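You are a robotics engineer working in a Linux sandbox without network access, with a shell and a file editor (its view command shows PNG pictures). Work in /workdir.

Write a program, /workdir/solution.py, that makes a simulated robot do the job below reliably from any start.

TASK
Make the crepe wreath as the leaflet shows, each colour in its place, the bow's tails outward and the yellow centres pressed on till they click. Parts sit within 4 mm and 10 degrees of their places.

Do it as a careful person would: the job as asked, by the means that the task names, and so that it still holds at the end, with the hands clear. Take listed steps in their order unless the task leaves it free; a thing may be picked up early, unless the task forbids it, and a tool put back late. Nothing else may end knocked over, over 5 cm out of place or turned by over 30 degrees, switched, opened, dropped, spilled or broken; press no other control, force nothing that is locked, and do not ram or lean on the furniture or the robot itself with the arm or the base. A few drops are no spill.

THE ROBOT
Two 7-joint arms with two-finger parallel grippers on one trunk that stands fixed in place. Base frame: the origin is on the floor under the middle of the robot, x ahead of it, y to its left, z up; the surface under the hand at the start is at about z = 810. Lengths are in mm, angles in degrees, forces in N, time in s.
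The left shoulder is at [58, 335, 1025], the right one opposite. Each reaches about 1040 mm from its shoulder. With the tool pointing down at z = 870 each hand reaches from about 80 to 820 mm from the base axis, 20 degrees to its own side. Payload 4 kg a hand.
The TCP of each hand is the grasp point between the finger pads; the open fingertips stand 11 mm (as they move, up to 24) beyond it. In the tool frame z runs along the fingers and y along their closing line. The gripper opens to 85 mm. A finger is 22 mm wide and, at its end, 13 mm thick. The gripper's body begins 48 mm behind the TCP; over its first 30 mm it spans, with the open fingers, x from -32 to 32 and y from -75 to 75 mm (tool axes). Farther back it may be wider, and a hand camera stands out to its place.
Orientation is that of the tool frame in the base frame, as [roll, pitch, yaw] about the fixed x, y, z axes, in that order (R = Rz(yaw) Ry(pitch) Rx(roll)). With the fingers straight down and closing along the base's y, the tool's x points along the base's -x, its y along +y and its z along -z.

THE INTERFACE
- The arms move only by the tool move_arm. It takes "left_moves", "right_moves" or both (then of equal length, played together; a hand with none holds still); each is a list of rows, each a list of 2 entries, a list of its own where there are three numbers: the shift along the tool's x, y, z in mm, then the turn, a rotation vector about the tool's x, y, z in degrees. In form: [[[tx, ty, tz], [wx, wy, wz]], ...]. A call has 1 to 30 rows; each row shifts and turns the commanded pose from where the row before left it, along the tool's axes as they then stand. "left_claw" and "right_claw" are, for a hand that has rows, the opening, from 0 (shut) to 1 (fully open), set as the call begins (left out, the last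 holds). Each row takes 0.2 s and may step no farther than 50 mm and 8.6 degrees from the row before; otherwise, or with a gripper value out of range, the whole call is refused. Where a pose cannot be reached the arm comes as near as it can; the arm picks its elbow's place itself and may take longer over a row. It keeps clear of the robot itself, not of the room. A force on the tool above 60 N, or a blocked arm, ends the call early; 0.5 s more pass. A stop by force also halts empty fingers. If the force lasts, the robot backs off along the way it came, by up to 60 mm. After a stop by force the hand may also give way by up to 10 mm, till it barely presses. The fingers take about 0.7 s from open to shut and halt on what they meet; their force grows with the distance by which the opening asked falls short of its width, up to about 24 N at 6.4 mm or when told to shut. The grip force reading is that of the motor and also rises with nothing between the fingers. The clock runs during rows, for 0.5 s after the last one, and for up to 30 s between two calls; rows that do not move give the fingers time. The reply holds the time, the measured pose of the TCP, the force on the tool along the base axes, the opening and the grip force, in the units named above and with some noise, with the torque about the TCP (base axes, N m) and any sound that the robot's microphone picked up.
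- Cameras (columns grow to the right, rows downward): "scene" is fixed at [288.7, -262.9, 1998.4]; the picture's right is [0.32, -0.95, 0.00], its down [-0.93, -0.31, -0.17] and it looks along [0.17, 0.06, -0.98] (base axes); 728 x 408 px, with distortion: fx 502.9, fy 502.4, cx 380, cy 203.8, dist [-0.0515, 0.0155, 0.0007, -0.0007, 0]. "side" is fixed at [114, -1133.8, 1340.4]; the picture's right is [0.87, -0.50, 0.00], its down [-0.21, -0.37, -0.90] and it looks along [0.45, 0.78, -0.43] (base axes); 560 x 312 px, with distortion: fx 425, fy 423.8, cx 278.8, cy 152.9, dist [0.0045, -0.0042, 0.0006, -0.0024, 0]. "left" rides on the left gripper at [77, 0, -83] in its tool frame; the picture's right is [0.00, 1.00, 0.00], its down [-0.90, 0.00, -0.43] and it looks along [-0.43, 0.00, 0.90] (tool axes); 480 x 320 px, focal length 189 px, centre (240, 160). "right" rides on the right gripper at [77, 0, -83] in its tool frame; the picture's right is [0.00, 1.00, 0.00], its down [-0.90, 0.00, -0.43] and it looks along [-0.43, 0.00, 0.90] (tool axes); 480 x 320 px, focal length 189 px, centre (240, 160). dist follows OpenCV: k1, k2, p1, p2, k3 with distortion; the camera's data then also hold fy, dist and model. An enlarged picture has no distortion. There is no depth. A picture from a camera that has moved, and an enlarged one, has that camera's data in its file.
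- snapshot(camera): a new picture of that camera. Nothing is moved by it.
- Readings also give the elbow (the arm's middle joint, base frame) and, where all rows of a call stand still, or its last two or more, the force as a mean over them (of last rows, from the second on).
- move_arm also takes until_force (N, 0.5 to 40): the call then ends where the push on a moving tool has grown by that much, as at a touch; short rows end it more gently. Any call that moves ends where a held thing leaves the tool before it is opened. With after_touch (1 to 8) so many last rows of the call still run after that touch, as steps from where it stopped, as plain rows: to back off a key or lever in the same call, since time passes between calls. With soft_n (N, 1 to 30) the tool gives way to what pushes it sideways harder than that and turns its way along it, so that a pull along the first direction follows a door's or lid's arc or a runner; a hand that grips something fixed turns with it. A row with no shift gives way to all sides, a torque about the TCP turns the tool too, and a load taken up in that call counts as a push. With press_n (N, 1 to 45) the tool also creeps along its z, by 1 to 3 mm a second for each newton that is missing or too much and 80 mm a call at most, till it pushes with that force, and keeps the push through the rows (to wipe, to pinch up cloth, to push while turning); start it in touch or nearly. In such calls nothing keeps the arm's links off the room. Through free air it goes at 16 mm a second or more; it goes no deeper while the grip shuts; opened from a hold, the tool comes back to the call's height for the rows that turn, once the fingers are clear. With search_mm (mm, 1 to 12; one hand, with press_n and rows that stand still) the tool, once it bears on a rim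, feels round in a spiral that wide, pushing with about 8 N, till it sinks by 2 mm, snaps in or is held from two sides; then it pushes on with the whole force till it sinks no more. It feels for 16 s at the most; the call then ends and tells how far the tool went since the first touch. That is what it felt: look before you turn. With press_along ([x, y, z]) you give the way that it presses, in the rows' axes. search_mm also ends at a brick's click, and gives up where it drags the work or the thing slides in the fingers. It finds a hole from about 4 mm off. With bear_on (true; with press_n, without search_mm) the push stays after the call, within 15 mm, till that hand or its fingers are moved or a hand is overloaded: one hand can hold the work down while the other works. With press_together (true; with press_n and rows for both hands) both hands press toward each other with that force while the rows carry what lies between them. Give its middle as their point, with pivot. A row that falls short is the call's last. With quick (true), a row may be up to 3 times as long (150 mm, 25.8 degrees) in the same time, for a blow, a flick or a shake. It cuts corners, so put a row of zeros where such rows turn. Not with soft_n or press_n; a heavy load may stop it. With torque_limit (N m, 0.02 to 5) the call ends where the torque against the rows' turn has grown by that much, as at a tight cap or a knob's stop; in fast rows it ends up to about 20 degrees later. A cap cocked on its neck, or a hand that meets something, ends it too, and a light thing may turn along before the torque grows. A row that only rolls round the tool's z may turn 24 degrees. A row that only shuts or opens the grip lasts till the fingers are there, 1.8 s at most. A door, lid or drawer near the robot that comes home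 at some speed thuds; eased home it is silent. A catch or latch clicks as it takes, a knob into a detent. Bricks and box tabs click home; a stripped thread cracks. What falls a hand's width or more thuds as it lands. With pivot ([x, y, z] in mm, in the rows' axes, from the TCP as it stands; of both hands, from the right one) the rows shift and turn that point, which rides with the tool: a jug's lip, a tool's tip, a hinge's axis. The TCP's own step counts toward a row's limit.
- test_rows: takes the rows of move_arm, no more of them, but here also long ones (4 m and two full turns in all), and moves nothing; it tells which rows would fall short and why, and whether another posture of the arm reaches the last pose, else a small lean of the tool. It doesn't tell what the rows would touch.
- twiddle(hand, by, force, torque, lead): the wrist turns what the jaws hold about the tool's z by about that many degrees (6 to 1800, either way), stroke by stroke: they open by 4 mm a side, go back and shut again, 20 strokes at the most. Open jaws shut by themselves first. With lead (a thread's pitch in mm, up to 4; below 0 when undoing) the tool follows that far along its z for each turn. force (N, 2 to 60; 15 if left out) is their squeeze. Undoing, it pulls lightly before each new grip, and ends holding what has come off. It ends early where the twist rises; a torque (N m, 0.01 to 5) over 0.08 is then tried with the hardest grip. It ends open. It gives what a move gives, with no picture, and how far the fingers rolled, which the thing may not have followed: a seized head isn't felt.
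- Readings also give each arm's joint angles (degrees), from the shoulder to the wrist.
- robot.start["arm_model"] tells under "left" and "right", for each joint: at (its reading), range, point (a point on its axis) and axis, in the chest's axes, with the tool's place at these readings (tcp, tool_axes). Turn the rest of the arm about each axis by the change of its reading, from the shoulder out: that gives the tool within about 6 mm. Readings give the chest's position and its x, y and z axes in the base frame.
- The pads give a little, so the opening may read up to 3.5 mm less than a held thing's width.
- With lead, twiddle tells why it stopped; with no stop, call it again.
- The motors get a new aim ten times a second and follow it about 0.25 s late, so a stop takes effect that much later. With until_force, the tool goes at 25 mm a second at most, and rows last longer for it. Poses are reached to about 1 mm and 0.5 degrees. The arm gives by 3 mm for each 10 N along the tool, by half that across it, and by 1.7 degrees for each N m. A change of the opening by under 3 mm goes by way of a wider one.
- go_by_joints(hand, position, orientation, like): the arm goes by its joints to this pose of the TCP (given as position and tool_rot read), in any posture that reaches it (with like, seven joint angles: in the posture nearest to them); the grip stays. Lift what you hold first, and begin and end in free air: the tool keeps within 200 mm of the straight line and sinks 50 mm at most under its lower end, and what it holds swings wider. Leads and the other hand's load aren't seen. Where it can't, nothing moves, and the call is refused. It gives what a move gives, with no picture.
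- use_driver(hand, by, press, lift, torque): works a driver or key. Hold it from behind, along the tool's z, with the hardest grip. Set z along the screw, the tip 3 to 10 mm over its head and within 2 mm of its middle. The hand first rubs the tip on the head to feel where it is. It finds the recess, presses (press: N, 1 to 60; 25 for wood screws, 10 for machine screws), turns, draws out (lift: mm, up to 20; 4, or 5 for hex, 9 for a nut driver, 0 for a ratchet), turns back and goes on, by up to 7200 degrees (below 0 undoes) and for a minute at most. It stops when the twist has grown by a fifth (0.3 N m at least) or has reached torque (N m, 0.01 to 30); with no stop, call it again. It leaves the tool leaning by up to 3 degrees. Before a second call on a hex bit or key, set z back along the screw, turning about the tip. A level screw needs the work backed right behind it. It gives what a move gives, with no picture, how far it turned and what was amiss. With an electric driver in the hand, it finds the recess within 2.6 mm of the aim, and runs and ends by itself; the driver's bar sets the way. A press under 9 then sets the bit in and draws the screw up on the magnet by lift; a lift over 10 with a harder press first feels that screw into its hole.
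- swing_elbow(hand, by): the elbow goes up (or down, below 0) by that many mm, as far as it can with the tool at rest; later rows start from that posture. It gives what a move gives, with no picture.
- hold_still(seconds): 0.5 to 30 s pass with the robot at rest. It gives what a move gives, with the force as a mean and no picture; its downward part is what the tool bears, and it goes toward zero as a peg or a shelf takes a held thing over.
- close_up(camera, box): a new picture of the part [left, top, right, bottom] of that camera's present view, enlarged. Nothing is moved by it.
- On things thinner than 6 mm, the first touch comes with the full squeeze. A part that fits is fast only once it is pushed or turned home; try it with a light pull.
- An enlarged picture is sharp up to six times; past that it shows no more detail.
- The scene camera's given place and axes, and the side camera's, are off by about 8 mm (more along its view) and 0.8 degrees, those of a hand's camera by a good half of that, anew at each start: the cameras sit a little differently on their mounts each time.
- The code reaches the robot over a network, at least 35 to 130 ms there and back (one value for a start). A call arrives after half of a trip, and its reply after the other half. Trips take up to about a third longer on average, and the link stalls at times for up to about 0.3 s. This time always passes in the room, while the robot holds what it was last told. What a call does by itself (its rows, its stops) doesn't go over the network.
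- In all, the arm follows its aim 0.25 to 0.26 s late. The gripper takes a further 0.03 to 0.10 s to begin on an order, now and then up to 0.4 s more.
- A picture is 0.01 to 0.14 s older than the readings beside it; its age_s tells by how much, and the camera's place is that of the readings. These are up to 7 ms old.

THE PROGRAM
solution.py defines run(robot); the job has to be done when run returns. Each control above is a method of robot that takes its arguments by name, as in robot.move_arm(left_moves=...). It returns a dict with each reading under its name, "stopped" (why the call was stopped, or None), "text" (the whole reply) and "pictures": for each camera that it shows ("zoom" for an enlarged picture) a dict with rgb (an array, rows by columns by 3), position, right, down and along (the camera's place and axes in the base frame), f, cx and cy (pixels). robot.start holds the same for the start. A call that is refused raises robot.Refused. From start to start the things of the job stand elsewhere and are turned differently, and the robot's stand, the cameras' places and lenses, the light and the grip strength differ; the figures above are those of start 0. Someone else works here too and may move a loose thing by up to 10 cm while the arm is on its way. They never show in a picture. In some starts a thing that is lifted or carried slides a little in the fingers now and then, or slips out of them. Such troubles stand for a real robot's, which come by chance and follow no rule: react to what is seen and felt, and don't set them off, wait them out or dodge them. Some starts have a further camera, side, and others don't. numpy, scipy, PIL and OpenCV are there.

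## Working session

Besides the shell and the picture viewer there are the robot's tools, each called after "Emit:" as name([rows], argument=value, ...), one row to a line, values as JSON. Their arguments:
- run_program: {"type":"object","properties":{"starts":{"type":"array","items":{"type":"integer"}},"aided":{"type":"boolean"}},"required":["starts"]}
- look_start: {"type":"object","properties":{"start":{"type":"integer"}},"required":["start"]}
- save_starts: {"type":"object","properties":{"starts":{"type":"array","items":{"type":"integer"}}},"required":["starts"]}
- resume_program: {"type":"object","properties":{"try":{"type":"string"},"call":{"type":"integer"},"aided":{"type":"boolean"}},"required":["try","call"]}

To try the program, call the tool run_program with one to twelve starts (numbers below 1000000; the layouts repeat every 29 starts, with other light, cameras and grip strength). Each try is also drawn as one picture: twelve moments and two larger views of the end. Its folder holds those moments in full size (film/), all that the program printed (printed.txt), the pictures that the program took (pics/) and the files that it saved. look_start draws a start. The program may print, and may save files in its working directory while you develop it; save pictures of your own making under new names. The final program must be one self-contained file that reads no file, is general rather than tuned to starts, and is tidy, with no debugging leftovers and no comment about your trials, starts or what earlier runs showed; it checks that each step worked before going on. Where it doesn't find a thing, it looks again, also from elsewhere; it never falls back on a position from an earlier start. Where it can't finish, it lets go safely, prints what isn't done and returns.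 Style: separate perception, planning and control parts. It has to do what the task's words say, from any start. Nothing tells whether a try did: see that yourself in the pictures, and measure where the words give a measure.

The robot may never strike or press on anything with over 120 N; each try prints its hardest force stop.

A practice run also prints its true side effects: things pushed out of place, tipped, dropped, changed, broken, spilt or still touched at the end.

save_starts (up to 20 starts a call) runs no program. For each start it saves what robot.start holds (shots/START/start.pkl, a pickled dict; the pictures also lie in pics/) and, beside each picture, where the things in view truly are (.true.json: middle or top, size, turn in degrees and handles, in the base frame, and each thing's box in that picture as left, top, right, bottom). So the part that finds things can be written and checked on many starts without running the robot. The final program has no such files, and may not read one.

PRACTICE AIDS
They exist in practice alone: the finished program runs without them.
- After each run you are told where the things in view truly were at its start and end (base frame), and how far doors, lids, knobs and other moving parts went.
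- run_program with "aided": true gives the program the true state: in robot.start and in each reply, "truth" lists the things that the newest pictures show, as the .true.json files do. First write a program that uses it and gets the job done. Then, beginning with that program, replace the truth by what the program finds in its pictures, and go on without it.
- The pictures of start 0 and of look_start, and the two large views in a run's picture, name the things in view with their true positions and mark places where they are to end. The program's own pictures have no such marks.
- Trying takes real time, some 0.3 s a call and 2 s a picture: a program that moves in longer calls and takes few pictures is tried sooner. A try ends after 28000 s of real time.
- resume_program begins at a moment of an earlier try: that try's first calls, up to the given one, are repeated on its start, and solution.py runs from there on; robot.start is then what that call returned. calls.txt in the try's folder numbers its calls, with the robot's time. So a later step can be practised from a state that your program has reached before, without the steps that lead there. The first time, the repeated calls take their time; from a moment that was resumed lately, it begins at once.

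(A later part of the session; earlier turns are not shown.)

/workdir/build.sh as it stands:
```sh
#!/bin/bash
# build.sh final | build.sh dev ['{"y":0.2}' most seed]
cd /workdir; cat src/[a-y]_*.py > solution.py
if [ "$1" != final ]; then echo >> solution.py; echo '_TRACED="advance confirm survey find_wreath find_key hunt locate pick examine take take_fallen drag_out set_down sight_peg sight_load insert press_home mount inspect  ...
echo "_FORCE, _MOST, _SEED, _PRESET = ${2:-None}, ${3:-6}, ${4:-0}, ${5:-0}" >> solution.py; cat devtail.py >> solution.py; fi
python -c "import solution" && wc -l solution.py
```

```bash
cd /workdir; cat src/h_job.py
```

```text
# ======================================================================================
# The job
# ======================================================================================

# Stances from which the left hand looks over the table; the right hand takes their mirror images.
SURVEY = np.array([(440, 120, 1190, 0, 35), (470, 120, 1190, 0, 56), (350, 150, 1190, 0, 15),
                   (460, 540, 1190, 15, 32)], float)
GRIPPER_BOX = [110, 150, 370, 320]
FAIR_FIT = 0.42     # the least share of a shape's edges that must be found for it to count as seen
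GOOD_FIT = 0.66     # the same, for a part that might lie any way
TRIES = 10


class Job:
    def __init__(self, robot):
        self.hands = {side: Hand(robot, side) for side in ("left", "right")}
        self.shoulders = {side: hand.shoulder for side, hand in self.hands.items()}
        self.calibrated = {side: 0.0 for side in self.hands}
        self.scene = Scene()
        self.random = np.random.default_rng(0)
        self.surveys, self.viewpoints = 0, deque(maxlen=2)
        self.key = None         # where the ring's key was last seen
        self.in_doubt = True    # whether the table has to be surveyed before the next step
        self.astray = []        # the parts that have to be looked for before it

    # ---- Getting about

    def nearest_hand(self, point):
        return min(self.hands.values(), key=lambda hand: apart(hand.shoulder, point))

    def travel(self, hand, goal, opening=None):
        """Takes a hand to a stance over the table, with the other one out of the way."""
        for other in self.hands.values():
            if other is not hand and apart(other.pose.p, other.park) > 40:
                self.cross(other, other.park)
        self.cross(hand, goal, opening)

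    def cross(self, hand, goal, opening=None):
        hand.rise_to(CRUISE)
        spheres = hand_spheres(opening or hand.opening)
        if hand.load:
            rim = hand.load.pose @ circle(hand.load.part.kind.radius - 6, 6, 10)
            spheres = np.vstack([spheres, np.c_[rim, np.full((len(rim), 2), 6)]])
        obstacles = Obstacles(self.scene) if self.scene.ring else None
        cost, path = plan_route(hand.shoulder, stance_of(hand.aim), goal, obstacles, spheres)
        if cost > TOO_COSTLY / 2:
            raise Setback(f"no clear way for the {hand.side} hand")
        hand.follow(path, opening)

    def untangle(self):
        """Brings an arm that has wound itself up back to its usual posture."""
        for hand in self.hands.values():
            if hand.wound_up:
                with suppress(Setback):
                    hand.rise_to(150)
                    self.cross(hand, hand.park)
                if hand.pose.p[2] > TABLE_Z + 130:
                    hand.unwind()

    # ---- Looking

    def survey(self):
        """Looks over the whole table with both hands, each time from other places."""
        aside = self.surveys and 70 * toward(137.5 * self.surveys + 60) * [0.6, 1, 0]
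        self.surveys += 1
        shots = []
        for hand in self.hands.values():
            for stance in moved(SURVEY, aside) * [1, hand.sign, 1, hand.sign, 1]:
                self.travel(hand, stance, FULLY_OPEN)
                shots.append((hand, hand.pose, hand.snapshot()))
                if self.calibrated[hand.side] < 0.9:
                    mount, share = camera_mount(hand.enlarged(GRIPPER_BOX))
                    if share > self.calibrated[hand.side]:
                        hand.mount, self.calibrated[hand.side] = mount, share

        def views(blockers):
            return [View(picture, pose @ hand.mount,
                         [pose @ solid for solid in gripper_solids(FULLY_OPEN)] + blockers)
                    for hand, pose, picture in shots]

        scene = self.scene
        score, leaflet = find_leaflet([view for number, view in enumerate(views([]))
                                       if number % len(SURVEY) < 2])
        if score < 0.4:
            raise Setback("the leaflet was not seen")
        scene.leaflet = leaflet
        ring = spot_wreath(views(scene.card_solids()), scene.mounted)[1]
        if ring is None:
            raise Setback("the ring was not seen")
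        scene.ring = ring
        self.find_wreath(self.nearest_hand(ring.p))
        scene.loose = find_parts(views(scene.card_solids() + scene.wreath_solids()), 620)
        scene.loose = scene.sure_parts()
        places = [scene.ring @ circle(RING_RADIUS, 0)] + [part.pose.p for part in scene.loose]
        scene.outline = np.vstack(places + ([] if scene.outline is None else [scene.outline]))
        self.in_doubt = False

    def hover_over(self, hand, point, distance=360):
        """Brings the hand's camera to where it sees a point, each time from another side."""
        cost, stance = plan_vantage(self.scene, hand.shoulder, point, distance, self.viewpoints)
        if cost < TOO_COSTLY:
            self.travel(hand, stance)
        self.viewpoints.append((hand.pose @ hand.mount).p)

    def find_wreath(self, hand):
        """Finds the wreath afresh."""
        scene = self.scene
        for distance in 2 * (340, 380, 420):
            self.hover_over(hand, scene.ring.p, distance)
            rough = spot_wreath([hand.view(hand.snapshot(), scene.card_solids())], scene.mounted)[1]
            if rough is None:
                continue
            view = hand.view(hand.close_up(rough @ circle(165, 20)), scene.card_solids())
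            scene.ring, share = fit_wreath(view, scene.mounted, rough)
            in_view = sample(view.open, view.project(rough @ circle(PEG_CIRCLE, 20))[None]).mean()
            if share > 0.55 and in_view > 0.8 and (scene.mounted or self.find_key(hand)):
                return
        raise Setback("the wreath was not found")

    def find_key(self, hand):
        """Turns the bare ring's frame to its key, the one peg that is no pin. False if it cannot be told.

        If something hides the key, it is the peg that still stands where the key was last seen.
        """
        feet = [self.scene.ring @ peg_pose(peg) for peg in range(PEGS)]
        likeness = [key_likeness(hand.view(hand.close_up(foot @ circle(20, 15))), foot) for foot in feet]
        runner_up, key = np.argsort(likeness)[-2:]
        if likeness[key] > max(0.05, likeness[runner_up] + 0.15):
            self.key = feet[key]
        for foot in feet:
            if self.key and apart(foot.p, self.key.p) < 8:
                self.scene.ring = Pose.level(self.scene.ring.p, foot.yaw)
                return True
        return False

    def hunt(self, kind, places):
        """Looks around one place after another for parts of a kind that are not accounted for."""
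        scene = self.scene
        for place in places:
            place = np.r_[place[:2], TABLE_Z]
            hand = self.nearest_hand(place)
            self.hover_over(hand, place)
            points = find_strays(hand.view(hand.snapshot(), scene.card_solids()), kind, scene.pieces())
            points = points[(apart(points, place) < 300) & (scene.off_outline(points) < 150)]
            if sum(self.locate(kind, point) for point in points[:3]):
                return

    def locate(self, kind, point):
        """Looks at a point from three sides. If a loose part of the kind lies there, notes how."""
        scene, hand, views = self.scene, self.nearest_hand(point), []
        for _ in range(3):
            self.hover_over(hand, point, 290)
            views.append(hand.view(hand.close_up(point + circle(kind.radius + 32, 0)), scene.card_solids()))
        pose, merit = fit_fallen(views, kind, scene.pieces(), point)
        others = ([scene.seat(*step) for step in scene.mounted]
                  + [other.pose for other in scene.sure_parts() if other.kind is not kind])
        if merit < GOOD_FIT or any(np.linalg.norm(pose.p - other.p) < 3.5 for other in others):
            return False
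        flat = stands_flat(kind, pose)
        part = Part(kind, on_table(pose) if flat else pose, 1.1, located=True)
        scene.loose = [other for other in scene.loose
                       if other.kind is not kind or apart(other.pose.p, pose.p) > 6] + [part]
        part.awkward = not flat or hemmed_in(scene, part)
        return True

    # ---- Taking and setting down

    def pick(self, parts, peg):
        """Takes one of the parts. Returns the hand, and the arm that is to take over, if any."""
        scene = self.scene
        plan = plan_pick(scene, self.shoulders, self.hands, parts, peg)
        if plan.cost > TOO_COSTLY:
            plan.part.score -= 0.1
            raise Setback(f"no way to take the {plan.part.kind.name}")
        hand = self.hands[plan.side]
        self.travel(hand, moved(plan.stance, (CRUISE + 6) * UP), FULLY_OPEN)
        hand.raise_elbow()
        part = self.examine(hand, plan.part)
        plan = plan_pick(scene, self.shoulders, [hand.side], [part], peg)
        if plan.cost > TOO_COSTLY:
            raise Setback(f"no way to take the {part.kind.name}")
        self.travel(hand, moved(plan.stance, CRUISE * UP), plan.grip.opening)
        self.take(hand, part, plan.grip, plan.stance)
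        return hand, plan.onward

    def examine(self, hand, expected):
        """The part under the hand, as it lies now."""
        scene, kind, picture = self.scene, expected.kind, hand.snapshot()
        found = scene.notice(hand.view(picture, scene.card_solids() + scene.wreath_solids()), 240)
        found = [part for part in found if overlap(part, expected)]
        part = found[0] if found else expected
        if part.kind is kind:
            scene.forget(part)
            view = hand.view(picture, scene.card_solids())
            pose, share = fit_lying(view, kind, part.pose, 5, 24 if kind in BLOOMS else 12)
            if share > (FAIR_FIT if found else 0.75):
                if kind.tumbles and not expected.located:
                    view = hand.view(hand.close_up(pose @ circle(kind.radius + 20, 6)), scene.card_solids())
                    if looks_tumbled(view, kind, pose):
                        raise Astray(kind, "has tumbled over", pose.p)
                part.pose, part.score = pose, 1.0
                scene.loose.append(part)
                return part
        if scene.short_of(kind):
            raise Astray(kind, "is not where it was", expected.pose.p)
        raise Setback(f"the {kind.name} has been moved")

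    def take(self, hand, part, grip, stance):
        kind = part.kind
        if hand.feel_down(stance, grip.opening) > kind.height - grip.tip_height - 3.5:
            raise Setback(f"the fingers met something above the {kind.name}")
        if not hand.grip(grip):
            raise Setback(f"the fingers missed the {kind.name}")
        view = hand.view(hand.close_up(part.pose @ circle(max(0.75 * kind.radius, 20), 6)))
        off_middle = (hand.pose.inverse() @ part.pose.p)[1]
        pose, share = fit_lying(view, kind, part.pose.shifted(-off_middle * hand.pose.R[:, 1]), 3, 8)
        self.scene.forget(part)
        if share < FAIR_FIT - 0.1:
            hand.open_to(grip.opening)
            raise Astray(kind, "was not seen between the fingers", part.pose.p)
        hand.load = Load(part, grip, hand.pose.inverse() @ pose)

    def take_fallen(self, part):
        """Grips a part that lies awkwardly, and returns the hand."""
        scene, kind = self.scene, part.kind
        plan = plan_rescue(scene, self.shoulders, part, self.random)
        if plan.cost >= TOO_COSTLY:
            self.drag_out(part)
            raise Astray(kind, "left no room for the fingers", part.pose.p)
        hand = self.hands[plan.side]
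        self.travel(hand, moved(plan.stance, CRUISE * UP), plan.grip.opening)
        hand.raise_elbow()
        scene.forget(part)
        if hand.feel_down(plan.stance) > 5 or not hand.grip(plan.grip):
            raise Astray(kind, "could not be gripped as it lies", part.pose.p)
        held = hand.pose.inverse() @ part.pose
        hand.load = Load(part, plan.grip, held.shifted([0, -(held @ kind.middle)[1], 0]))
        if overhung(scene, part):
            hand.slide(way_out(scene, part))
        return hand

    def drag_out(self, part):
        """Draws a part toward open space under the shut fingertips, if they can get at it."""
        way = way_out(self.scene, part)
        cost, side, stance = plan_drag(self.scene, self.shoulders, part, way, self.random)
        if cost < TOO_COSTLY:
            hand = self.hands[side]
            self.travel(hand, moved(stance, CRUISE * UP), opening=1)
            if hand.feel_down(moved(stance, -3 * UP)) < 7:
                hand.slide(way)
        self.scene.forget(part)

    def set_down(self, hand, onward):
        """Lays the load on a free spot, handy for the arm that takes it next."""
        scene, part, held = self.scene, hand.load.part, hand.load.pose
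        for _ in range(3):
            stance = plan_laying(scene, hand.shoulder, part, held, hand.pose.p, self.shoulders[onward])
            self.travel(hand, moved(stance, CRUISE * UP))
            if hand.feel_down(moved(stance, -3 * UP)) < 10:
                break
            scene.taken.append(hand.pose @ held.p)
        lying = hand.pose @ held
        hand.release()
        if lying.lean < 15:
            scene.loose.append(Part(part.kind, on_table(lying), moves=part.moves + 1))
        else:
            self.astray.append(Astray(part.kind, "was left leaning", lying.p))
        hand.rise_to(CRUISE)

    # ---- Mounting

    def plan_seat(self, hand, peg, other_side=False):
        kind, grasp = hand.load.part.kind, stance_of(hand.load.pose.inverse())[None]
        costs, stances, lookouts = plan_seats(self.scene, hand.shoulder, kind, peg, grasp, other_side)
        best = best_of(costs)
        if costs[best] > TOO_COSTLY:
            raise Setback("the peg is out of reach with this grip")
        return stances[best], lookouts[best]

    def sight_load(self, hand, picture):
        """Measures the load in the fingers. False if it had to be found anew, having slid."""
        load = hand.load
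        held, share = fit_held(hand.inner_view(picture), load.part.kind, load.pose)
        change = load.pose.inverse() @ held
        if share < 0.5 or change.lean > 20 or np.linalg.norm(change.p) > 7:
            raise Setback(f"the {load.part.kind.name} has shifted in the fingers")
        unmoved, load.pose = held is load.pose, held
        return unmoved

    def sight_peg(self, hand, peg, other_side):
        """From beside the peg, measures it and the load. False if the wreath is not where it was."""
        scene = self.scene
        self.travel(hand, self.plan_seat(hand, peg, other_side)[1])
        picture = hand.close_up(np.vstack([scene.ring @ peg_pose(peg) @ circle(32, 15),
                                           hand.pose @ hand.load.pose @ circle(24, 6)]))
        self.sight_load(hand, picture)
        view = hand.view(picture, scene.card_solids())
        ring, share, peg_share = fit_peg(view, scene.mounted, scene.ring, peg)
        if min(share, peg_share) < FAIR_FIT:
            return False
        scene.ring = ring
        return True

    def insert(self, hand, peg, search):
        """Lowers the load onto its peg and presses it home. False if it does not get there."""
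        kind = hand.load.part.kind
        seat, depth = self.scene.seat(kind, peg).p, peg_height(peg) - kind.seat + 3.5
        for _ in range(3):
            stance = self.plan_seat(hand, peg)[0]
            self.travel(hand, moved(stance, (TABLE_Z + CRUISE - seat[2]) * UP))
            if self.sight_load(hand, hand.close_up(hand.pose @ hand.load.pose @ circle(55, 6))):
                break
        if hand.feel_down(moved(stance, depth * UP)) > 3:
            return False
        hand.wait()
        hand.centre_load(seat)
        return self.press_home(hand, seat, depth, search)

    def press_home(self, hand, seat, depth, search=None):
        """Presses the load down. True if it gets to its seat; a centre has to click or go no farther."""
        kind = hand.load.part.kind
        heard = hand.press_down(kind.press, depth, search)
        for force in (1, 1.6, None):
            miss = hand.pose @ hand.load.pose.p - seat
            clicked, beside = "snap" in heard, apart(miss, UP) > 3 + (search or 0) or miss[2] < -3.5
            if force is None or beside or (clicked if kind is CENTRE else miss[2] < 1.2):
                break
            heard += hand.press_down(force * kind.press, max(miss[2], 0) + 4)
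        hand.ease_off()
        if kind is CENTRE:
            return clicked or (not beside and abs(miss[2]) < 1.2)
        return not beside and miss[2] < 3.5

    def mount(self, hand, peg):
        """Takes the load to its peg and presses it home."""
        failures = 0
        for attempt in range(5):
            if not self.sight_peg(hand, peg, other_side=attempt % 2 == 1):
                self.find_wreath(hand)
            elif self.insert(hand, peg, search=3 if failures else None):
                return
            else:
                failures += 1
                if failures == 2:
                    break
        for kind in self.scene.on_peg(peg)[-1:]:
            self.confirm(hand, kind, peg)
        raise Setback(f"the {hand.load.part.kind.name} did not go on")

    def leave_mounted(self, hand, peg):
        kind = hand.load.part.kind
        hand.release()
        self.scene.mounted[kind, peg] = 0.0
        hand.rise_to(CRUISE + 25)
        hand.wait(3, FULLY_OPEN)
        self.confirm(hand, kind, peg)

    def inspect(self, hand, kind, peg):
        """Whether the top part on a peg is seen to sit in its place."""
        scene = self.scene
        view = hand.view(hand.close_up(scene.ring @ peg_pose(peg) @ circle(55, 15)), scene.card_solids())
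        pose, part_share = fit_lying(view, kind, scene.seat(kind, peg), 5, 12)
        scene.mounted[kind, peg] = wrap(pose.yaw - scene.seat(kind, peg).yaw, kind.symmetry)
        ring, share, _ = fit_peg(view, scene.mounted, scene.ring, peg)
        return min(share, part_share) > FAIR_FIT and sits_on(ring @ seat_pose(kind, peg), kind, pose)

    def confirm(self, hand, kind, peg):
        """Looks at a mounted part, from elsewhere if in doubt, and strikes it off if it is not on."""
        for _ in range(3):
            if self.inspect(hand, kind, peg):
                return
            self.find_wreath(hand)
        del self.scene.mounted[kind, peg]
        raise Astray(kind, "does not sit right", self.scene.seat(kind, peg).p)

    def check_wreath(self):
        """Looks once more at the top part on every peg."""
        hand = self.nearest_hand(self.scene.ring.p)
        self.find_wreath(hand)
        for peg in range(PEGS):
            self.confirm(hand, CENTRE if peg else BOW, peg)

    # ---- The steps

    def take_stock(self, kind):
        """Looks for whatever has gone astray, till a part of the kind is at hand."""
        scene = self.scene
        while self.astray:
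            lost = self.astray.pop()
            self.find_wreath(self.nearest_hand(scene.ring.p))
            self.hunt(lost.kind, [lost.places[0] + share * (lost.places[1] - lost.places[0])
                                  for share in (0.1, 0, 0.5, 0.9)])
        if not scene.fallen() and (self.in_doubt or not scene.at_hand(kind)):
            self.survey()
            if scene.short_of(kind):
                places = scene.ring.p + grid(span(600, 300), span(900, 300), [0])
                places = places[scene.off_outline(places) < 100]
                self.hunt(kind, [scene.ring.p, *sorted(places, key=lambda place: apart(place, scene.ring.p))])
        if not scene.fallen() and not scene.at_hand(kind):
            raise Setback(f"no {kind.name} is in sight")

    def advance(self, kind, peg):
        """Does the next thing toward a step: rights a fallen part, clears its place, or mounts its part."""
        scene = self.scene
        self.untangle()
        self.take_stock(kind)
        blocking = in_the_way(scene, kind, peg)
        strangers = [part for part in blocking if part.kind is not kind or len(blocking) > 1]
        if scene.fallen():
            part, seat = scene.fallen()[0], scene.seat(kind, peg)
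            hand = self.take_fallen(part)
            seated = (part.kind is kind and sits_on(seat, kind, part.pose)
                      and self.press_home(hand, seat.p, 8))
            onward = None if seated else hand.side
        else:
            hand, onward = (self.pick(strangers[:1], None) if strangers
                            else self.pick(blocking or scene.at_hand(kind), peg))
            if not onward:
                self.mount(hand, peg)
        if onward:
            self.set_down(hand, onward)
        else:
            self.leave_mounted(hand, peg)

    def recover(self):
        """Leaves both hands empty and above the table."""
        for hand in self.hands.values():
            hand.wait()
            hand.aim = hand.pose
            if hand.load:
                self.set_down(hand, hand.side)
            hand.rise_to(CRUISE)

    def work(self):
        """Takes the steps in their order. Returns the setback that made it give up, if any."""
        setbacks, rounds, troubled = Counter(), Counter(), False
        while True:
            step = (self.scene.steps_left() or [None])[0]
            rounds[step] += 1
            try:
                if troubled:
                    self.recover()
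                    troubled = False
                elif rounds[step] > 4 * TRIES:
                    return Setback("no headway was made")
                elif step:
                    self.advance(*step)
                else:
                    return self.check_wreath()
            except Setback as setback:
                setbacks[step], troubled = setbacks[step] + 1, True
                self.in_doubt |= isinstance(setback, Bump) or setbacks[step] % 3 == 0
                if isinstance(setback, Astray):
                    self.astray.append(setback)
                if setbacks[step] == TRIES:
                    return setback

    def withdraw(self):
        """Lays down what a hand still holds, and takes both hands away from the work."""
        for hand in self.hands.values():
            for _ in range(3):
                with suppress(Setback):
                    if hand.load:
                        self.set_down(hand, hand.side)
                    self.cross(hand, hand.park, FULLY_OPEN)
                    break


def run(robot):
    job = Job(robot)
    setback = job.work()
    job.withdraw()
    if setback:
        left = ", ".join(f"{kind.name} on peg {peg}" for kind, peg in job.scene.steps_left())
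        print(f"Gave up: {setback}. Not done: {left or 'the last look at the wreath'}")
```

```bash
cd /workdir; ./build.sh final; grep -c "_FORCE\|_AIMED" solution.py; cat devtail.py; cat holetail.py; cat wind.py
```

```text
2071 solution.py
0


# ---------------- development only ----------------
import pickle, time, builtins, traceback, functools, copyreg
np.set_printoptions(suppress=True, precision=1, linewidth=250)
_S = dict(n=0, clock=0, truth=[], t0=time.time(), ev=[])
def _log(*a):
    with open('log.txt', 'a') as f: builtins.print('%.0f' % _S['clock'], *a, file=f)
def _enc(x):
    if isinstance(x, View): return ('V', cv2.imencode('.jpg', x.rgb.astype(np.uint8), [1, 98, cv2.IMWRITE_JPEG_SAMPLING_FACTOR, cv2.IMWRITE_JPEG_SAMPLING_FACTOR_444])[1], x.focal, x.middle, _enc(x.camera), np.packbits(x.open))
    if isinstance(x, Pose): return ('P', x.p, x.R)
    if isinstance(x, Kind): return ('K', KINDS.index(x))
    if isinstance(x, Part): return ('T', _enc(x.kind), _enc(x.pose), x.score, x.moves)
    if isinstance(x, Scene): return ('S', _enc(x.leaflet), _enc(x.ring), _enc(x.mounted), _enc(x.loose), x.outline)
    if isinstance(x, Piece): return ('C', x.points.astype(np.float32), x.colour, x.solid, x.sharp, x.facing)
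    if isinstance(x, dict): return ('D', [(_enc(k), v) for k, v in x.items()])
    if isinstance(x, (list, tuple)): return ('L', [_enc(i) for i in x])
    return ('X', x)
def _fmt(x):
    if isinstance(x, Pose): return '%s y%.1f' % (x.p, x.yaw) if x.lean < 1 else '%s r%s' % (x.p, turn_vector(x.R))
    if isinstance(x, Kind): return x.name
    if isinstance(x, Part): return '%s%s:%.2f' % (x.kind.name[:3], x.pose.p[:2].astype(int), x.score)
    if isinstance(x, Hand): return x.side
    if isinstance(x, Pick): return 'c%.1f %s %s g%s %s %s' % (x.cost, x.side, _fmt(x.part), x.grip.heading, x.stance, x.onward)
    if isinstance(x, (list, tuple)): return '(' + ' '.join(_fmt(i) for i in x[:24]) + ')'
    if isinstance(x, (float, np.floating)): return '%.2f' % x
    if isinstance(x, (View, Scene, Job, Grip, dict)): return ''
    return str(x)
def _record(name):
    f = globals()[name]
    def g(*a):
        r = f(*a); _S['n'] += 1
        pickle.dump((_enc(a), _enc(r), _S['truth']), open('v%03d_%s.pkl' % (_S['n'], name), 'wb'))
        _log('   v%03d' % _S['n'], name, _fmt(r)); return r
    globals()[name] = g
for _n in ('fit_fallen', 'find_strays', 'looks_tumbled', 'fit_lying', 'fit_held', 'fit_peg', 'fit_wreath', 'key_likeness', 'spot_wreath', 'find_parts', 'find_leaflet'): _record(_n)
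def _trace(cls, name, args=True):
    f = getattr(cls, name)
    def g(self, *a, **k):
        _log('>', name, _fmt(a) if args else '', k or '')
        try: r = f(self, *a, **k)
        except Setback as e:
            if not getattr(e, 'seen', 0): _log('SETBACK', name, e); _S['ev'].append('%.0f:%s' % (_S['clock'], e)); e.seen = 1
            raise
        if r is not None: _log('<', name, _fmt(r))
        if r is False: _S['ev'].append('%.0f:%s' % (_S['clock'], name))
        return r
    setattr(cls, name, g)
for _n in _TRACED.split():
    if hasattr(Job, _n): _trace(Job, _n)
_pp = plan_pick
def plan_pick(scene, *a):
    r = _pp(scene, *a); _log('   plan', _fmt(r)); pickle.dump(_enc(scene), open('scene_%04d.pkl' % _S['clock'], 'wb')); return r
_pr = plan_rescue
def plan_rescue(scene, *a):
    r = _pr(scene, *a); _log('   rescue', _fmt(r), 'lean %.0f' % r.part.pose.lean, _fmt(r.part.pose)); pickle.dump(_enc(scene), open('scene_%04d.pkl' % _S['clock'], 'wb')); return r
_pd = plan_drag
def plan_drag(scene, sh, part, way, r):
    r = _pd(scene, sh, part, way, r); _log('   drag', _fmt(r), way); return r
_cm = camera_mount
def camera_mount(p):
    r = _cm(p); _log('   mount', r[0].p - CAMERA.p, '%.2f' % r[1]); return r
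class _Robot:
    def __init__(s, r): s.r = r; s.start = r.start; s.Refused = r.Refused; s.n = 0
    def force_drop(s, k):
        h = 'left' if 'left_moves' in k else 'right'; hand = _S['job'].hands[h]; rows = k[h + '_moves']
        rng = _S.setdefault('rng', np.random.default_rng(int(sum(s.start['left_position']) * 10) + _SEED))
        if not hand.load or len(k) > 1 or len(rows) < 4 or hand.pose.p[2] < TABLE_Z + 55 or rows[0] == STILL: return k
        if rng.random() > _FORCE.get(hand.load.part.kind.name[0], 0) or _S.setdefault('nd', 0) >= _MOST: return k
        at = ('at', len(_S['job'].scene.mounted)); _S[at] = _S.get(at, 0) + 1
        if _S[at] > 2: return k
        cut = int(rng.integers(1, len(rows) - 1)); _S['nd'] += 1
        s.r.move_arm(**{h + '_moves': rows[:cut]}); s.r.move_arm(**{h + '_moves': rows[cut:], h + '_claw': 0.45}); s.n += 2
        _log('FORCED DROP', hand.load.part.kind.name); _S['ev'].append('F')
        return {h + '_moves': [STILL] * 3, h + '_claw': 0}
    def __getattr__(s, name):
        def g(**k):
            if _FORCE and name == 'move_arm': k = s.force_drop(k)
            o = getattr(s.r, name)(**k); s.n += 1
            if 'clock' in o: _S['clock'] = o['clock']
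            if o.get('truth'): _S['truth'] = o['truth']
            if name not in ('snapshot', 'close_up'):
                h = k.get('hand') or ('left' if 'left_moves' in k else 'right')
                R = Rotation.from_euler('xyz', o[h + '_tool_rot'], degrees=True).as_matrix()
                heard = [l for l in o['text'].split('\n') if 'heard' in l or 'search' in l or 'felt' in l]
                _log('      #%d' % s.n, name[:4], h[0], len(k.get(h + '_moves', [])), {q: round(v, 2) for q, v in k.items() if isinstance(v, (int, float))} or '', stance_of(Pose(o[h + '_position'], R)), 'F', o[h + '_contact_force'], 'w', o[h + '_grip_width'], 'j', np.array(o[h + '_joint angles']).astype(int), (o['stopped'] or '')[:110], *heard)
            return o
        return g
_run = run
def run(robot):
    _Job = Job.__init__
    def init(self, r): _Job(self, r); _S['job'] = self; self.scene.mounted = {step: 0.0 for step in STEPS[:_PRESET]}
    Job.__init__ = init
    try: _run(_Robot(robot))
    except Exception: _log(traceback.format_exc()); raise
    finally:
        builtins.print('dev: mounted', len(_S['job'].scene.mounted), 'real %.0f cpu %.0f' % (time.time() - _S['t0'], time.process_time()), '; '.join(_S['ev'])[:900])
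        _log('END', len(_S['job'].scene.mounted), _S['ev'])

_mount = Job.mount
def _m(self, hand, peg):
    rng = _S.setdefault('rng2', np.random.default_rng(int(hand.pose.p[0] * 100))); kind = hand.load.part.kind
    at = ('hole', kind.name, peg); _S[at] = _S.get(at, 0) + 1
    if _S[at] <= _AIMED.get(kind.name[0], 0) and (kind is CENTRE or kind is BOW or peg % 3 == 1):
        r = rng.uniform(52, 72) if rng.random() < 0.7 else rng.uniform(128, 140)
        if kind is not CENTRE: r = rng.uniform(50, 130)
        point = self.scene.ring @ (r * toward((rng.integers(7) + 0.5) * 360 / 7 + rng.uniform(-14, 14)))
        tilt = np.clip(hand.stance[4] + rng.choice([0, 45, 55]), 0, 55)
        c = grid([0], [0], [0], HEADINGS, [tilt]); c = moved(c, np.r_[point[:2], TABLE_Z + 68] - tool_axes(c) @ hand.load.pose.p)
        cost = station_cost(hand.shoulder, c, Obstacles(self.scene), 0)
        if cost.min() < 15:
            self.travel(hand, c[cost.argmin()]); load, hand.load = hand.load, None
            hand.wait(3, 40); hand.load = load; _log('FORCED DROP aimed', point); _S['ev'].append('A'); hand.wait(4, 0)
    return _mount(self, hand, peg)
Job.mount = _m
from dev import *
import re
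SH={'l':np.array([58,335,1025.]),'r':np.array([58,-335,1025.])}
def fwd(h,st):
    w=wrist_of(st);e=elbow_of(SH[h],w)-SH[h];d=unit((w-SH[h])*[1,1,0]);return np.degrees(np.arctan2((e*d).sum(-1),e[...,2]))
pat=re.compile(r'#(\d+) (\w+) (\w) (\d+) .*?\[([^\]]*)\] F .* j \[([^\]]*)\]')
def rows(f):
    for l in open(f):
        m=pat.search(l)
        if m: yield int(m[1]),m[2],m[3],np.array(m[5].split(),float),np.array(m[6].split(),float)
if __name__=='__main__':
  for f in sorted(sum([glob.glob(f'runs/{r}_start*/log.txt') for r in sys.argv[1:]],[])):
    hist={'l':[],'r':[]};n=0
    for r in rows(f):
        H=hist[r[2]]
        if H and np.linalg.norm(H[-1][3]-r[3])<15: continue
        H.append(r)
        if len(H)>4 and abs(r[4][[0,2]]).max()>125 and abs(H[-2][4][[0,2]]).max()<=125:
            n+=1
            if n<3: print(f[5:-8],r[2],' -> '.join('%s f%.0f j%s'%(x[3].astype(int),fwd(x[2],x[3]),x[4][:3].astype(int)) for x in H[-4:]))
    if n: print('   total',n)
```

Emit:
run_program(starts=[200,201])

```text
start 200: the program ran to its end; ended at 974 s after 558 calls; force stops 0; side effects: none; picture: runs/019_start200/film.png
truly, at the start (base frame, mm): wreath ring middle [391.0, -331.0, 832.0], turned 83.0 degrees; leaf pair middle [655.0, -538.0, 814.0], turned 120.0 degrees; pink crepe bloom middle [663.0, -78.0, 816.0], turned -68.0 degrees; leaf pair middle [330.0, -560.0, 814.0], turned 90.0 degrees; white crepe bloom middle [531.0, -72.0, 816.0], turned 10.0 degrees; leaf pair middle [431.0, -536.0, 814.0], turned -126.0 degrees; orange crepe bloom middle [738.0, 37.0, 816.0], turned -18.0 degrees; leaf pair middle [420.0, -788.0, 814.0], turned 129.0 degrees; pink crepe bloom middle [607.0, 41.0, 816.0], turned -28.0 degrees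; leaf pair middle [625.0, -672.0, 814.0], turned -97.0 degrees; white crepe bloom middle [496.0, 68.0, 816.0], turned 111.0 degrees; leaf pair middle [838.0, -664.0, 814.0], turned 129.0 degrees; orange crepe bloom middle [334.0, -129.0, 816.0], turned -98.0 degrees; crepe bow middle [616.0, -231.0, 820.0], turned -62.0 degrees; small flower centre middle [364.0, -33.0, 817.0], turned -41.0 degrees; small flower centre middle [755.0, 163.0, 817.0], turned 162.0 degrees
truly, at the end (base frame, mm): wreath ring middle [392.0, -330.0, 832.0], turned 84.0 degrees; leaf pair middle [298.0, -363.0, 828.0], turned -163.0 degrees; pink crepe bloom middle [463.0, -259.0, 839.0], turned -96.0 degrees; leaf pair middle [360.0, -424.0, 828.0], turned 71.0 degrees; white crepe bloom middle [381.0, -231.0, 839.0], turned -7.0 degrees; leaf pair middle [381.0, -230.0, 828.0], turned -83.0 degrees; orange crepe bloom middle [445.0, -415.0, 839.0], turned -96.0 degrees; leaf pair middle [463.0, -259.0, 828.0], turned -135.0 degrees; pink crepe bloom middle [298.0, -363.0, 839.0], turned -52.0 degrees; leaf pair middle [307.0, -277.0, 828.0], turned 147.0 degrees; white crepe bloom middle [359.0, -424.0, 839.0], turned 40.0 degrees; leaf pair middle [446.0, -414.0, 828.0], turned 122.0 degrees; orange crepe bloom middle [307.0, -277.0, 839.0], turned -96.0 degrees; crepe bow middle [511.0, -343.0, 834.0], turned -6.0 degrees; small flower centre middle [463.0, -259.0, 853.0], turned -63.0 degrees; small flower centre middle [298.0, -363.0, 853.0], turned 107.0 degrees

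start 201: the program ran to its end; ended at 870 s after 522 calls; force stops 0; side effects: none; picture: runs/019_start201/film.png
truly, at the start (base frame, mm): wreath ring middle [558.0, -250.0, 832.0], turned -90.0 degrees; leaf pair middle [344.0, -467.0, 814.0], turned -21.0 degrees; pink crepe bloom middle [372.0, -210.0, 816.0], turned -77.0 degrees; leaf pair middle [371.0, -613.0, 814.0], turned -64.0 degrees; white crepe bloom middle [444.0, 99.0, 816.0], turned -18.0 degrees; leaf pair middle [598.0, -471.0, 814.0], turned -87.0 degrees; orange crepe bloom middle [574.0, 17.0, 816.0], turned -158.0 degrees; leaf pair middle [422.0, -761.0, 814.0], turned 168.0 degrees; pink crepe bloom middle [701.0, 167.0, 816.0], turned -176.0 degrees; leaf pair middle [504.0, -604.0, 814.0], turned -31.0 degrees; white crepe bloom middle [420.0, -47.0, 816.0], turned -110.0 degrees; leaf pair middle [564.0, -733.0, 814.0], turned 93.0 degrees; orange crepe bloom middle [676.0, 272.0, 816.0], turned 114.0 degrees; crepe bow middle [760.0, -517.0, 820.0], turned -4.0 degrees; small flower centre middle [665.0, -43.0, 817.0], turned -119.0 degrees; small flower centre middle [573.0, 140.0, 817.0], turned 157.0 degrees
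truly, at the end (base frame, mm): wreath ring middle [558.0, -250.0, 832.0], turned -90.0 degrees; leaf pair middle [648.0, -207.0, 828.0], turned 27.0 degrees; pink crepe bloom middle [495.0, -328.0, 839.0], turned -90.0 degrees; leaf pair middle [648.0, -294.0, 828.0], turned -26.0 degrees; white crepe bloom middle [580.0, -348.0, 839.0], turned -88.0 degrees; leaf pair middle [580.0, -348.0, 828.0], turned -78.0 degrees; orange crepe bloom middle [648.0, -294.0, 839.0], turned -136.0 degrees; leaf pair middle [581.0, -152.0, 828.0], turned -102.0 degrees; pink crepe bloom middle [648.0, -207.0, 839.0], turned -178.0 degrees; leaf pair middle [495.0, -327.0, 828.0], turned 51.0 degrees; white crepe bloom middle [581.0, -152.0, 839.0], turned -134.0 degrees; leaf pair middle [496.0, -171.0, 828.0], turned 129.0 degrees; orange crepe bloom middle [496.0, -171.0, 839.0], turned 90.0 degrees; crepe bow middle [438.0, -250.0, 834.0], turned 180.0 degrees; small flower centre middle [496.0, -171.0, 853.0], turned -122.0 degrees; small flower centre middle [581.0, -152.0, 853.0], turned 125.0 degrees
```

```bash
cd /workdir; python wind.py 018 016 015 014 019 | cut -c1-330; grep -c "go_b" runs/01[4-9]*/log.txt | grep -v ":0"
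```

```text
014_start28 r [ 348 -150 1190    0   15] f-4 j[-80 -41 -48] -> [ 459 -540 1189  -15   31] f-3 j[-110   -4  -68] -> [ 466 -312 1027    0   20] f2 j[-106  -19  -86] -> [ 609 -454  907   75    0] f41 j[-172  -47 -133]
   total 1
014_start49 l [ 804  472 1000   14   32] f43 j[13 50 54] -> [ 810  311 1038    0   32] f41 j[23 47 54] -> [ 423   53 1189    0   35] f3 j[125  28 110] -> [ 456   54 1190    0   56] f2 j[132  38 116]
014_start49 l [ 449  473 1189   14   31] f-8 j[118  10 155] -> [ 288  500 1139   14    0] f-4 j[105   5 151] -> [ 479  151 1191    0   35] f-1 j[112  29 119] -> [ 507  153 1190    0   56] f-5 j[121  36 126]
   total 3
015_start3 r [ 367 -256  901  -58   16] f13 j[86 28 79] -> [ 368 -255  884  -58   16] f16 j[83 29 75] -> [ 368 -256  925  -58   16] f11 j[90 26 83] -> [ 316 -115 1026   15   20] f-6 j[157  17 127]
   total 1
016_start7 r [ 503 -396 1027   15   20] f9 j[-50  12 -42] -> [ 293 -319 1047  -14   19] f-23 j[-52 -32 -30] -> [ 330 -155  993    0   19] f-3 j[-57 -33 -65] -> [ 501 -328  995   90   20] f23 j[-163  -30 -128]
016_start7 r [ 330 -155  993    0   19] f-3 j[-57 -33 -65] -> [ 501 -328  995   90   20] f23 j[-163  -30 -128] -> [ 303 -260  995  -30   20] f-10 j[-81 -57 -44] -> [ 419 -232  904   -4  -15] f29 j[-127  -53  -98]
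   total 3
018_start0 r [ 289 -502 1138  -15    0] f-4 j[ 63 -29  61] -> [ 383 -148 1001   14   31] f-5 j[67 -7 24] -> [ 581 -266 1021   60   32] f23 j[123 -46  96] -> [511 -25 997   2  20] f24 j[175 -48  94]
018_start0 r [ 382 -149 1000   14   32] f-5 j[-63 -37 -62] -> [ 290 -502 1140  -14    0] f-4 j[-87  -3 -45] -> [313 188 904  60   0] f44 j[ -92  -53 -121] -> [308 188 836  60   0] f48 j[-103  -49 -151]
   total 2
018_start13 r [ 457 -340 1003    0   31] f-3 j[-40  -3 -35] -> [ 374 -484 1021   15   32] f-3 j[-31  -3  19] -> [ 415 -187  973  -30   31] f10 j[-75 -34 -91] -> [ 535 -425  995   75   20] f28 j[-175  -36 -125]
018_start13 r [ 415 -187  973  -30   31] f10 j[-75 -34 -91] -> [ 535 -425  995   75   20] f28 j[-175  -36 -125] -> [ 363 -342  996  -30   20] f-7 j[-99 -46 -53] -> [ 477 -319  898   17    0] f25 j[-135  -46 -102]
   total 10
018_start18 r [ 516 -351  994   60   19] f19 j[-21  19  -7] -> [ 425 -130  994  -15   20] f11 j[74 11 39] -> [ 358 -298  973   60   31] f1 j[ 77 -32  77] -> [ 495 -250  924  -65    7] f25 j[166 -28 141]
018_start18 r [ 588 -149  894   75   54] f43 j[-38  56 -52] -> [ 396 -208  999   44   32] f-5 j[-56  -6 -50] -> [ 514  -64 1046  -14   20] f22 j[-99 -46 -89] -> [ 581 -252  996   44   20] f22 j[-145  -32 -121]
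   total 5
018_start22 r [ 514 -409 1003   44   32] f17 j[-34  17  -5] -> [ 386 -204 1020    0   32] f-8 j[-42 -21 -56] -> [ 559 -185  994  -60   20] f30 j[-117  -48 -102] -> [ 442 -385  995    0   19] f2 j[-136   -5 -116]
018_start22 r [ 559 -185  994  -60   20] f30 j[-117  -48 -102] -> [ 442 -385  995    0   19] f2 j[-136   -5 -116] -> [ 436 -196  972  -14   31] f7 j[-78 -25 -93] -> [ 535 -301  911  -15    8] f26 j[-139  -37 -119]
   total 5
018_start23 r [ 411 -130  843   30    0] f29 j[28 28 -1] -> [ 411 -130  898   30    0] f23 j[27 23 -2] -> [ 440 -302  969   59   43] f15 j[-78  31 -67] -> [ 272 -121 1046   44   19] f-14 j[-133   14 -173]
018_start23 r [ 519 -191  994  104   20] f28 j[-153  -32 -138] -> [ 350 -223  995   15   19] f-9 j[-56 -21 -55] -> [309 -68 995  14  19] f2 j[-54 -36 -72] -> [ 423 -129  902  -60  -32] f32 j[-134  -51 -108]
   total 9
018_start7 r [ 498 -395 1028   15   20] f8 j[-44  10 -33] -> [ 338 -336 1047  -30   19] f-14 j[-46 -21 -39] -> [ 369 -174  995  -15   20] f1 j[-64 -17 -85] -> [ 536 -342  994  105   20] f31 j[-169  -37 -132]
018_start7 r [ 369 -174  995  -15   20] f1 j[-64 -17 -85] -> [ 536 -342  994  105   20] f31 j[-169  -37 -132] -> [ 346 -356  994    0   20] f-13 j[-87 -26 -48] -> [ 434 -274  921   15   -7] f24 j[-128  -43 -103]
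   total 2
runs/016_start7/log.txt:1
runs/017_start7/log.txt:1
runs/018_start0/log.txt:2
runs/018_start13/log.txt:2
runs/018_start18/log.txt:3
runs/018_start22/log.txt:3
runs/018_start23/log.txt:6
```

```bash
cd /workdir; grep -n "SETBACK\|go_b" runs/018_start7/log.txt | cut -c1-200 | tail -40
```

```text
51:105 SETBACK advance the bow slipped
89:150 SETBACK set_down the right arm fell short
96:154 SETBACK set_down the right arm fell short
103:158 SETBACK set_down the right arm fell short
110:163 SETBACK set_down the right arm fell short
117:167 SETBACK set_down the right arm fell short
124:171 SETBACK set_down the right arm fell short
131:176 SETBACK set_down the right arm fell short
138:180 SETBACK set_down the right arm fell short
145:184 SETBACK set_down the right arm fell short
151:188 SETBACK set_down the right arm fell short
155:190 SETBACK set_down the right arm fell short
159:192 SETBACK set_down the right arm fell short
```

```bash
cd /workdir; sed -n 48,105p runs/018_start7/log.txt | cut -c1-230; grep -h -B3 -A1 "go_b" runs/018_start23/log.txt | cut -c1-200 | head -40
```

```text
101 FORCED DROP aimed [ 442.6 -273.3  810. ]
103       #40 move r 4 {'right_claw': 0.0} [ 443.6 -273.7  915.    14.8   15.7] F [0.1, 0.1, -0.2] w 0.0 j [-20  14 -31 123  12  29  -4] 
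105       #41 move r 3 {'right_claw': 0.34} [ 443.6 -273.7  915.    14.8   15.7] F [-0.6, -0.2, -0.1] w 28.6 j [-20  14 -31 123  12  29  -4] 
105 SETBACK advance the bow slipped
105 > recover () 
106       #42 move l 2  [ 290.1  498.7 1141.7   14.9   -0.2] F [0.2, -0.1, -0.5] w 85.2 j [15 -7 44 93  5 91 14] 
107       #43 move r 2  [ 443.6 -273.7  915.    14.8   15.7] F [0.0, -1.0, -0.5] w 28.6 j [-20  14 -31 123  12  29  -4] 
107 > advance (bow 0) 
107 > find_wreath (right) 
109       #44 move r 7  [ 498.6 -395.8 1028.4   15.    20. ] F [-0.4, -0.3, 0.4] w 28.6 j [-44  10 -33 103  -4  49  29] 
109    v016 spot_wreath (0.74 [ 571.2 -282.4  810. ] y0.0)
109    v017 fit_wreath ([ 570.  -280.4  810. ] y-8.9 0.88)
109 > find_key (right) 
109    v018 key_likeness -0.49
109    v019 key_likeness -0.24
109    v020 key_likeness 0.45
109    v021 key_likeness -0.46
109    v022 key_likeness -0.34
109    v023 key_likeness -0.19
109    v024 key_likeness -0.40
109 < find_key True
109 > hunt (bow ([ 477.6 -300.   904.5] [ 443.6 -273.7  915. ] [ 613.5 -405.4  862.5] [ 749.4 -510.7  820.5])) 
115       #54 move r 8  [ 338.9 -336.2 1047.6  -30.1   19.9] F [-0.4, 0.2, 0.4] w 28.6 j [-46 -21 -39 121  -6  57 -19] 
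115    v025 find_strays [[ 435.6 -275.5  825. ]]
115 > locate (bow [ 435.6 -275.5  825. ]) 
117       #56 move r 7  [ 369.  -174.6  995.   -15.1   20. ] F [0.1, -0.3, 0.5] w 28.6 j [-64 -17 -85 118  -7  46 -34] 
122       #58 move r 18  [ 536.5 -342.1  994.8  105.    20.1] F [0.3, 0.5, 0.0] w 28.6 j [-169  -37 -132   75  -39   93  142] 
127       #60 move r 16  [ 346.  -356.5  994.3    0.1   20.4] F [0.7, -0.2, -0.3] w 28.6 j [-87 -26 -48 130 -39  57  58] 
127    v026 fit_fallen ([ 444.4 -273.7  821.6] r[  16.7   -3.9 -163.5] 0.91)
127 < locate True
127 > take_fallen (bow[ 444 -273]:1.10) 
127    rescue c2.1 right bow[ 444 -273]:1.10 g180 [ 435.4 -275.   858.    15.3   -8. ] right lean 12 [ 444.4 -273.7  821.6] r[  16.7   -3.9 -163.5]
135       #62 move r 7 {'right_claw': 0.34} [ 434.8 -274.3  921.6   15.5   -7.9] F [-0.1, -0.5, 0.0] w 28.6 j [-128  -43 -103  101  -38   77   49] 
137       #63 swin r 0 {'by': 82.32} [ 435.1 -274.7  922.2   15.5   -7.9] F [0.2, -0.5, -0.5] w 28.6 j [-153  -25 -151  101  -11   63   22] 
141       #64 move r 16 {'until_force': 3.5} [ 435.1 -274.2  860.7   15.5   -7.9] F [0.3, 0.3, 0.7] w 28.6 j [-147  -33 -141  106  -21   56   31] stopped in row 16 (right hand): the force on the tool changed by as much as was aske
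143       #65 move r 4 {'right_claw': 0.0} [ 435.1 -274.2  860.7   15.5   -7.9] F [-1.0, 0.3, 0.3] w 18.4 j [-147  -33 -141  106  -21   56   31] 
143 < take_fallen right
143 > set_down (right right) 
145       #66 move r 4  [ 435.7 -274.7  923.5   15.5   -7.9] F [0.1, -0.6, -1.0] w 18.4 j [-145  -28 -138  101  -17   65   28] 
148       #67 move r 18  [ 498.5 -517.7  919.7  -61.4  -14.9] F [0.2, 0.0, 0.9] w 18.4 j [-175  -67  -86   76  -65  112   13] 
150       #68 move r 3  [ 498.5 -517.5  919.9  -61.4  -14.9] F [-0.6, -0.3, 0.5] w 18.4 j [-175  -67  -86   76  -65  112   13] 
150 SETBACK set_down the right arm fell short
150 > recover () 
150       #69 move l 2  [ 290.1  498.7 1141.7   14.9   -0.2] F [0.9, 0.0, -0.6] w 85.2 j [15 -7 44 93  5 91 14] 
152       #70 move r 2  [ 498.5 -517.5  919.8  -61.4  -14.9] F [0.5, -0.1, -0.1] w 18.4 j [-175  -67  -86   76  -65  112   13] 
152 > set_down (right right) 
153       #71 move r 8  [ 499.4 -517.9  919.6  -61.4  -14.9] F [0.0, 0.8, -0.2] w 18.4 j [-175  -67  -86   76  -65  112   13] 
154       #72 move r 3  [ 499.4 -517.9  919.6  -61.4  -14.9] F [0.2, 0.0, -0.5] w 18.4 j [-175  -67  -86   76  -65  112   13] 
154 SETBACK set_down the right arm fell short
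154 > recover () 
155       #73 move l 2  [ 290.1  498.7 1141.7   14.9   -0.2] F [-0.1, 0.2, -0.2] w 85.2 j [15 -7 44 93  5 91 14] 
156       #74 move r 2  [ 499.3 -517.9  919.6  -61.4  -14.9] F [0.1, 0.2, -0.2] w 18.4 j [-175  -67  -86   76  -65  112   13] 
156 > set_down (right right) 
157       #75 move r 8  [ 500.6 -517.2  919.9  -61.4  -14.9] F [0.6, -0.3, 0.1] w 18.4 j [-175  -67  -86   76  -65  112   13] 
158       #76 move r 3  [ 500.5 -517.2  919.9  -61.4  -14.9] F [0.3, 0.5, 0.3] w 18.4 j [-175  -67  -86   76  -65  112   13] 
158 SETBACK set_down the right arm fell short
158 > recover () 
159       #77 move l 2  [ 290.1  498.7 1141.7   14.9   -0.2] F [0.0, 0.7, -0.7] w 85.2 j [15 -7 44 93  5 91 14] 
947 > advance (yellow centre 2) 
949       #491 move r 4  [ 551.5 -274.4  983.9    7.9   -0.2] F [-0.4, -0.4, 0.3] w 84.5 j [-151  -33 -138   79  -22   75   22] 
952       #492 move r 12  [ 289.8 -499.7 1139.6  -14.8   -0.1] F [0.5, 0.0, 0.0] w 84.5 j [-148    5 -115   91    5   90   17] 
960       #493 go_b r 0  [ 289.6 -499.6 1139.9  -14.9   -0. ] F [-0.5, -1.2, -0.2] w 84.5 j [ 0 -5 33 93  2 91 17] 
960 > pick ((yel[ 421 -377]:0.89 yel[726  99]:0.83 yel[ 729 -395]:0.83 yel[ 744 -545]:0.78 yel[462 208]:0.71) 2) 
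--
2286       #928 move r 2  [ 536.3 -121.4  995.6  -51.    20. ] F [0.4, 0.9, -0.2] w 85.2 j [ 175  -54   94   81   70  103 -125] 
2286 > advance (yellow centre 5) 
2290       #929 move r 16  [ 287.5 -498.8 1140.7  -15.4   -0.2] F [0.3, -0.3, 0.8] w 85.2 j [ 82 -45  51  94  37 113 -40] 
2294       #930 go_b r 0  [ 290.2 -499.5 1139.8  -15.1    0. ] F [0.0, -0.4, 0.5] w 85.2 j [ 1 -5 33 94  3 90 17] 
2294 > pick ((yel[ 744 -546]:0.71) 5) 
--
2570       #1015 move r 2  [ 534.  -122.6  995.   -52.6   19.9] F [-0.5, 0.1, 0.4] w 84.9 j [ 175  -53   96   82   68  101 -126] 
2570 > advance (yellow centre 6) 
2574       #1016 move r 16  [ 290.  -500.  1139.8  -15.3   -0. ] F [-0.7, 0.4, -0.5] w 84.9 j [ 81 -44  52  94  36 112 -38] 
2578       #1017 go_b r 0  [ 289.9 -500.2 1140.5  -14.8    0. ] F [-0.2, 0.5, 0.9] w 84.9 j [ 2 -6 34 93  3 91 17] 
2578 > survey () 
--
2806       #1076 move r 2  [ 533.4 -122.2  995.1  -52.6   19.9] F [-0.3, 0.3, -0.1] w 84.9 j [ 175  -53   95   82   69  102 -126] 
2806 > advance (yellow centre 6) 
2810       #1077 move r 16  [ 289.6 -500.4 1139.3  -15.1   -0.1] F [0.1, -0.2, 0.1] w 84.9 j [ 82 -45  51  94  37 112 -39] 
2814       #1078 go_b r 0  [ 290.2 -499.8 1139.6  -15.1   -0.2] F [-0.1, -0.2, -0.2] w 84.9 j [ 1 -5 34 93  3 91 17] 
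2814 > survey () 
--
3055       #1137 move r 2  [ 537.1 -122.9  997.   -52.9   19.9] F [0.0, -0.2, 0.2] w 84.9 j [ 175  -55   93   81   71  104 -126] 
3055 > advance (yellow centre 6) 
3059       #1138 move r 16  [ 288.7 -501.  1140.3  -15.     0.2] F [0.8, 0.3, -1.4] w 84.9 j [ 86 -48  48  94  39 116 -44] 
3064       #1139 go_b r 0  [ 290.  -500.1 1139.5  -15.1    0. ] F [-0.1, -0.4, -0.1] w 84.9 j [ 4 -6 35 94  3 90 16] 
3064 > survey () 
--
3306       #1198 move r 2  [ 518.3 -100.7  995.7  -39.7   20.1] F [0.7, 1.1, -0.7] w 84.9 j [ 175  -52   93   86   69   99 -119] 
3306 > advance (yellow centre 6) 
3310       #1199 move r 16  [ 289.4 -500.2 1141.1  -15.4   -0.2] F [0.3, 0.2, 0.4] w 84.9 j [ 78 -41  54  94  34 109 -34] 
3314       #1200 go_b r 0  [ 289.8 -500.1 1140.2  -15.     0.1] F [-0.4, 0.7, 0.4] w 84.9 j [ 2 -6 35 93  3 90 17] 
3314 > survey () 
```

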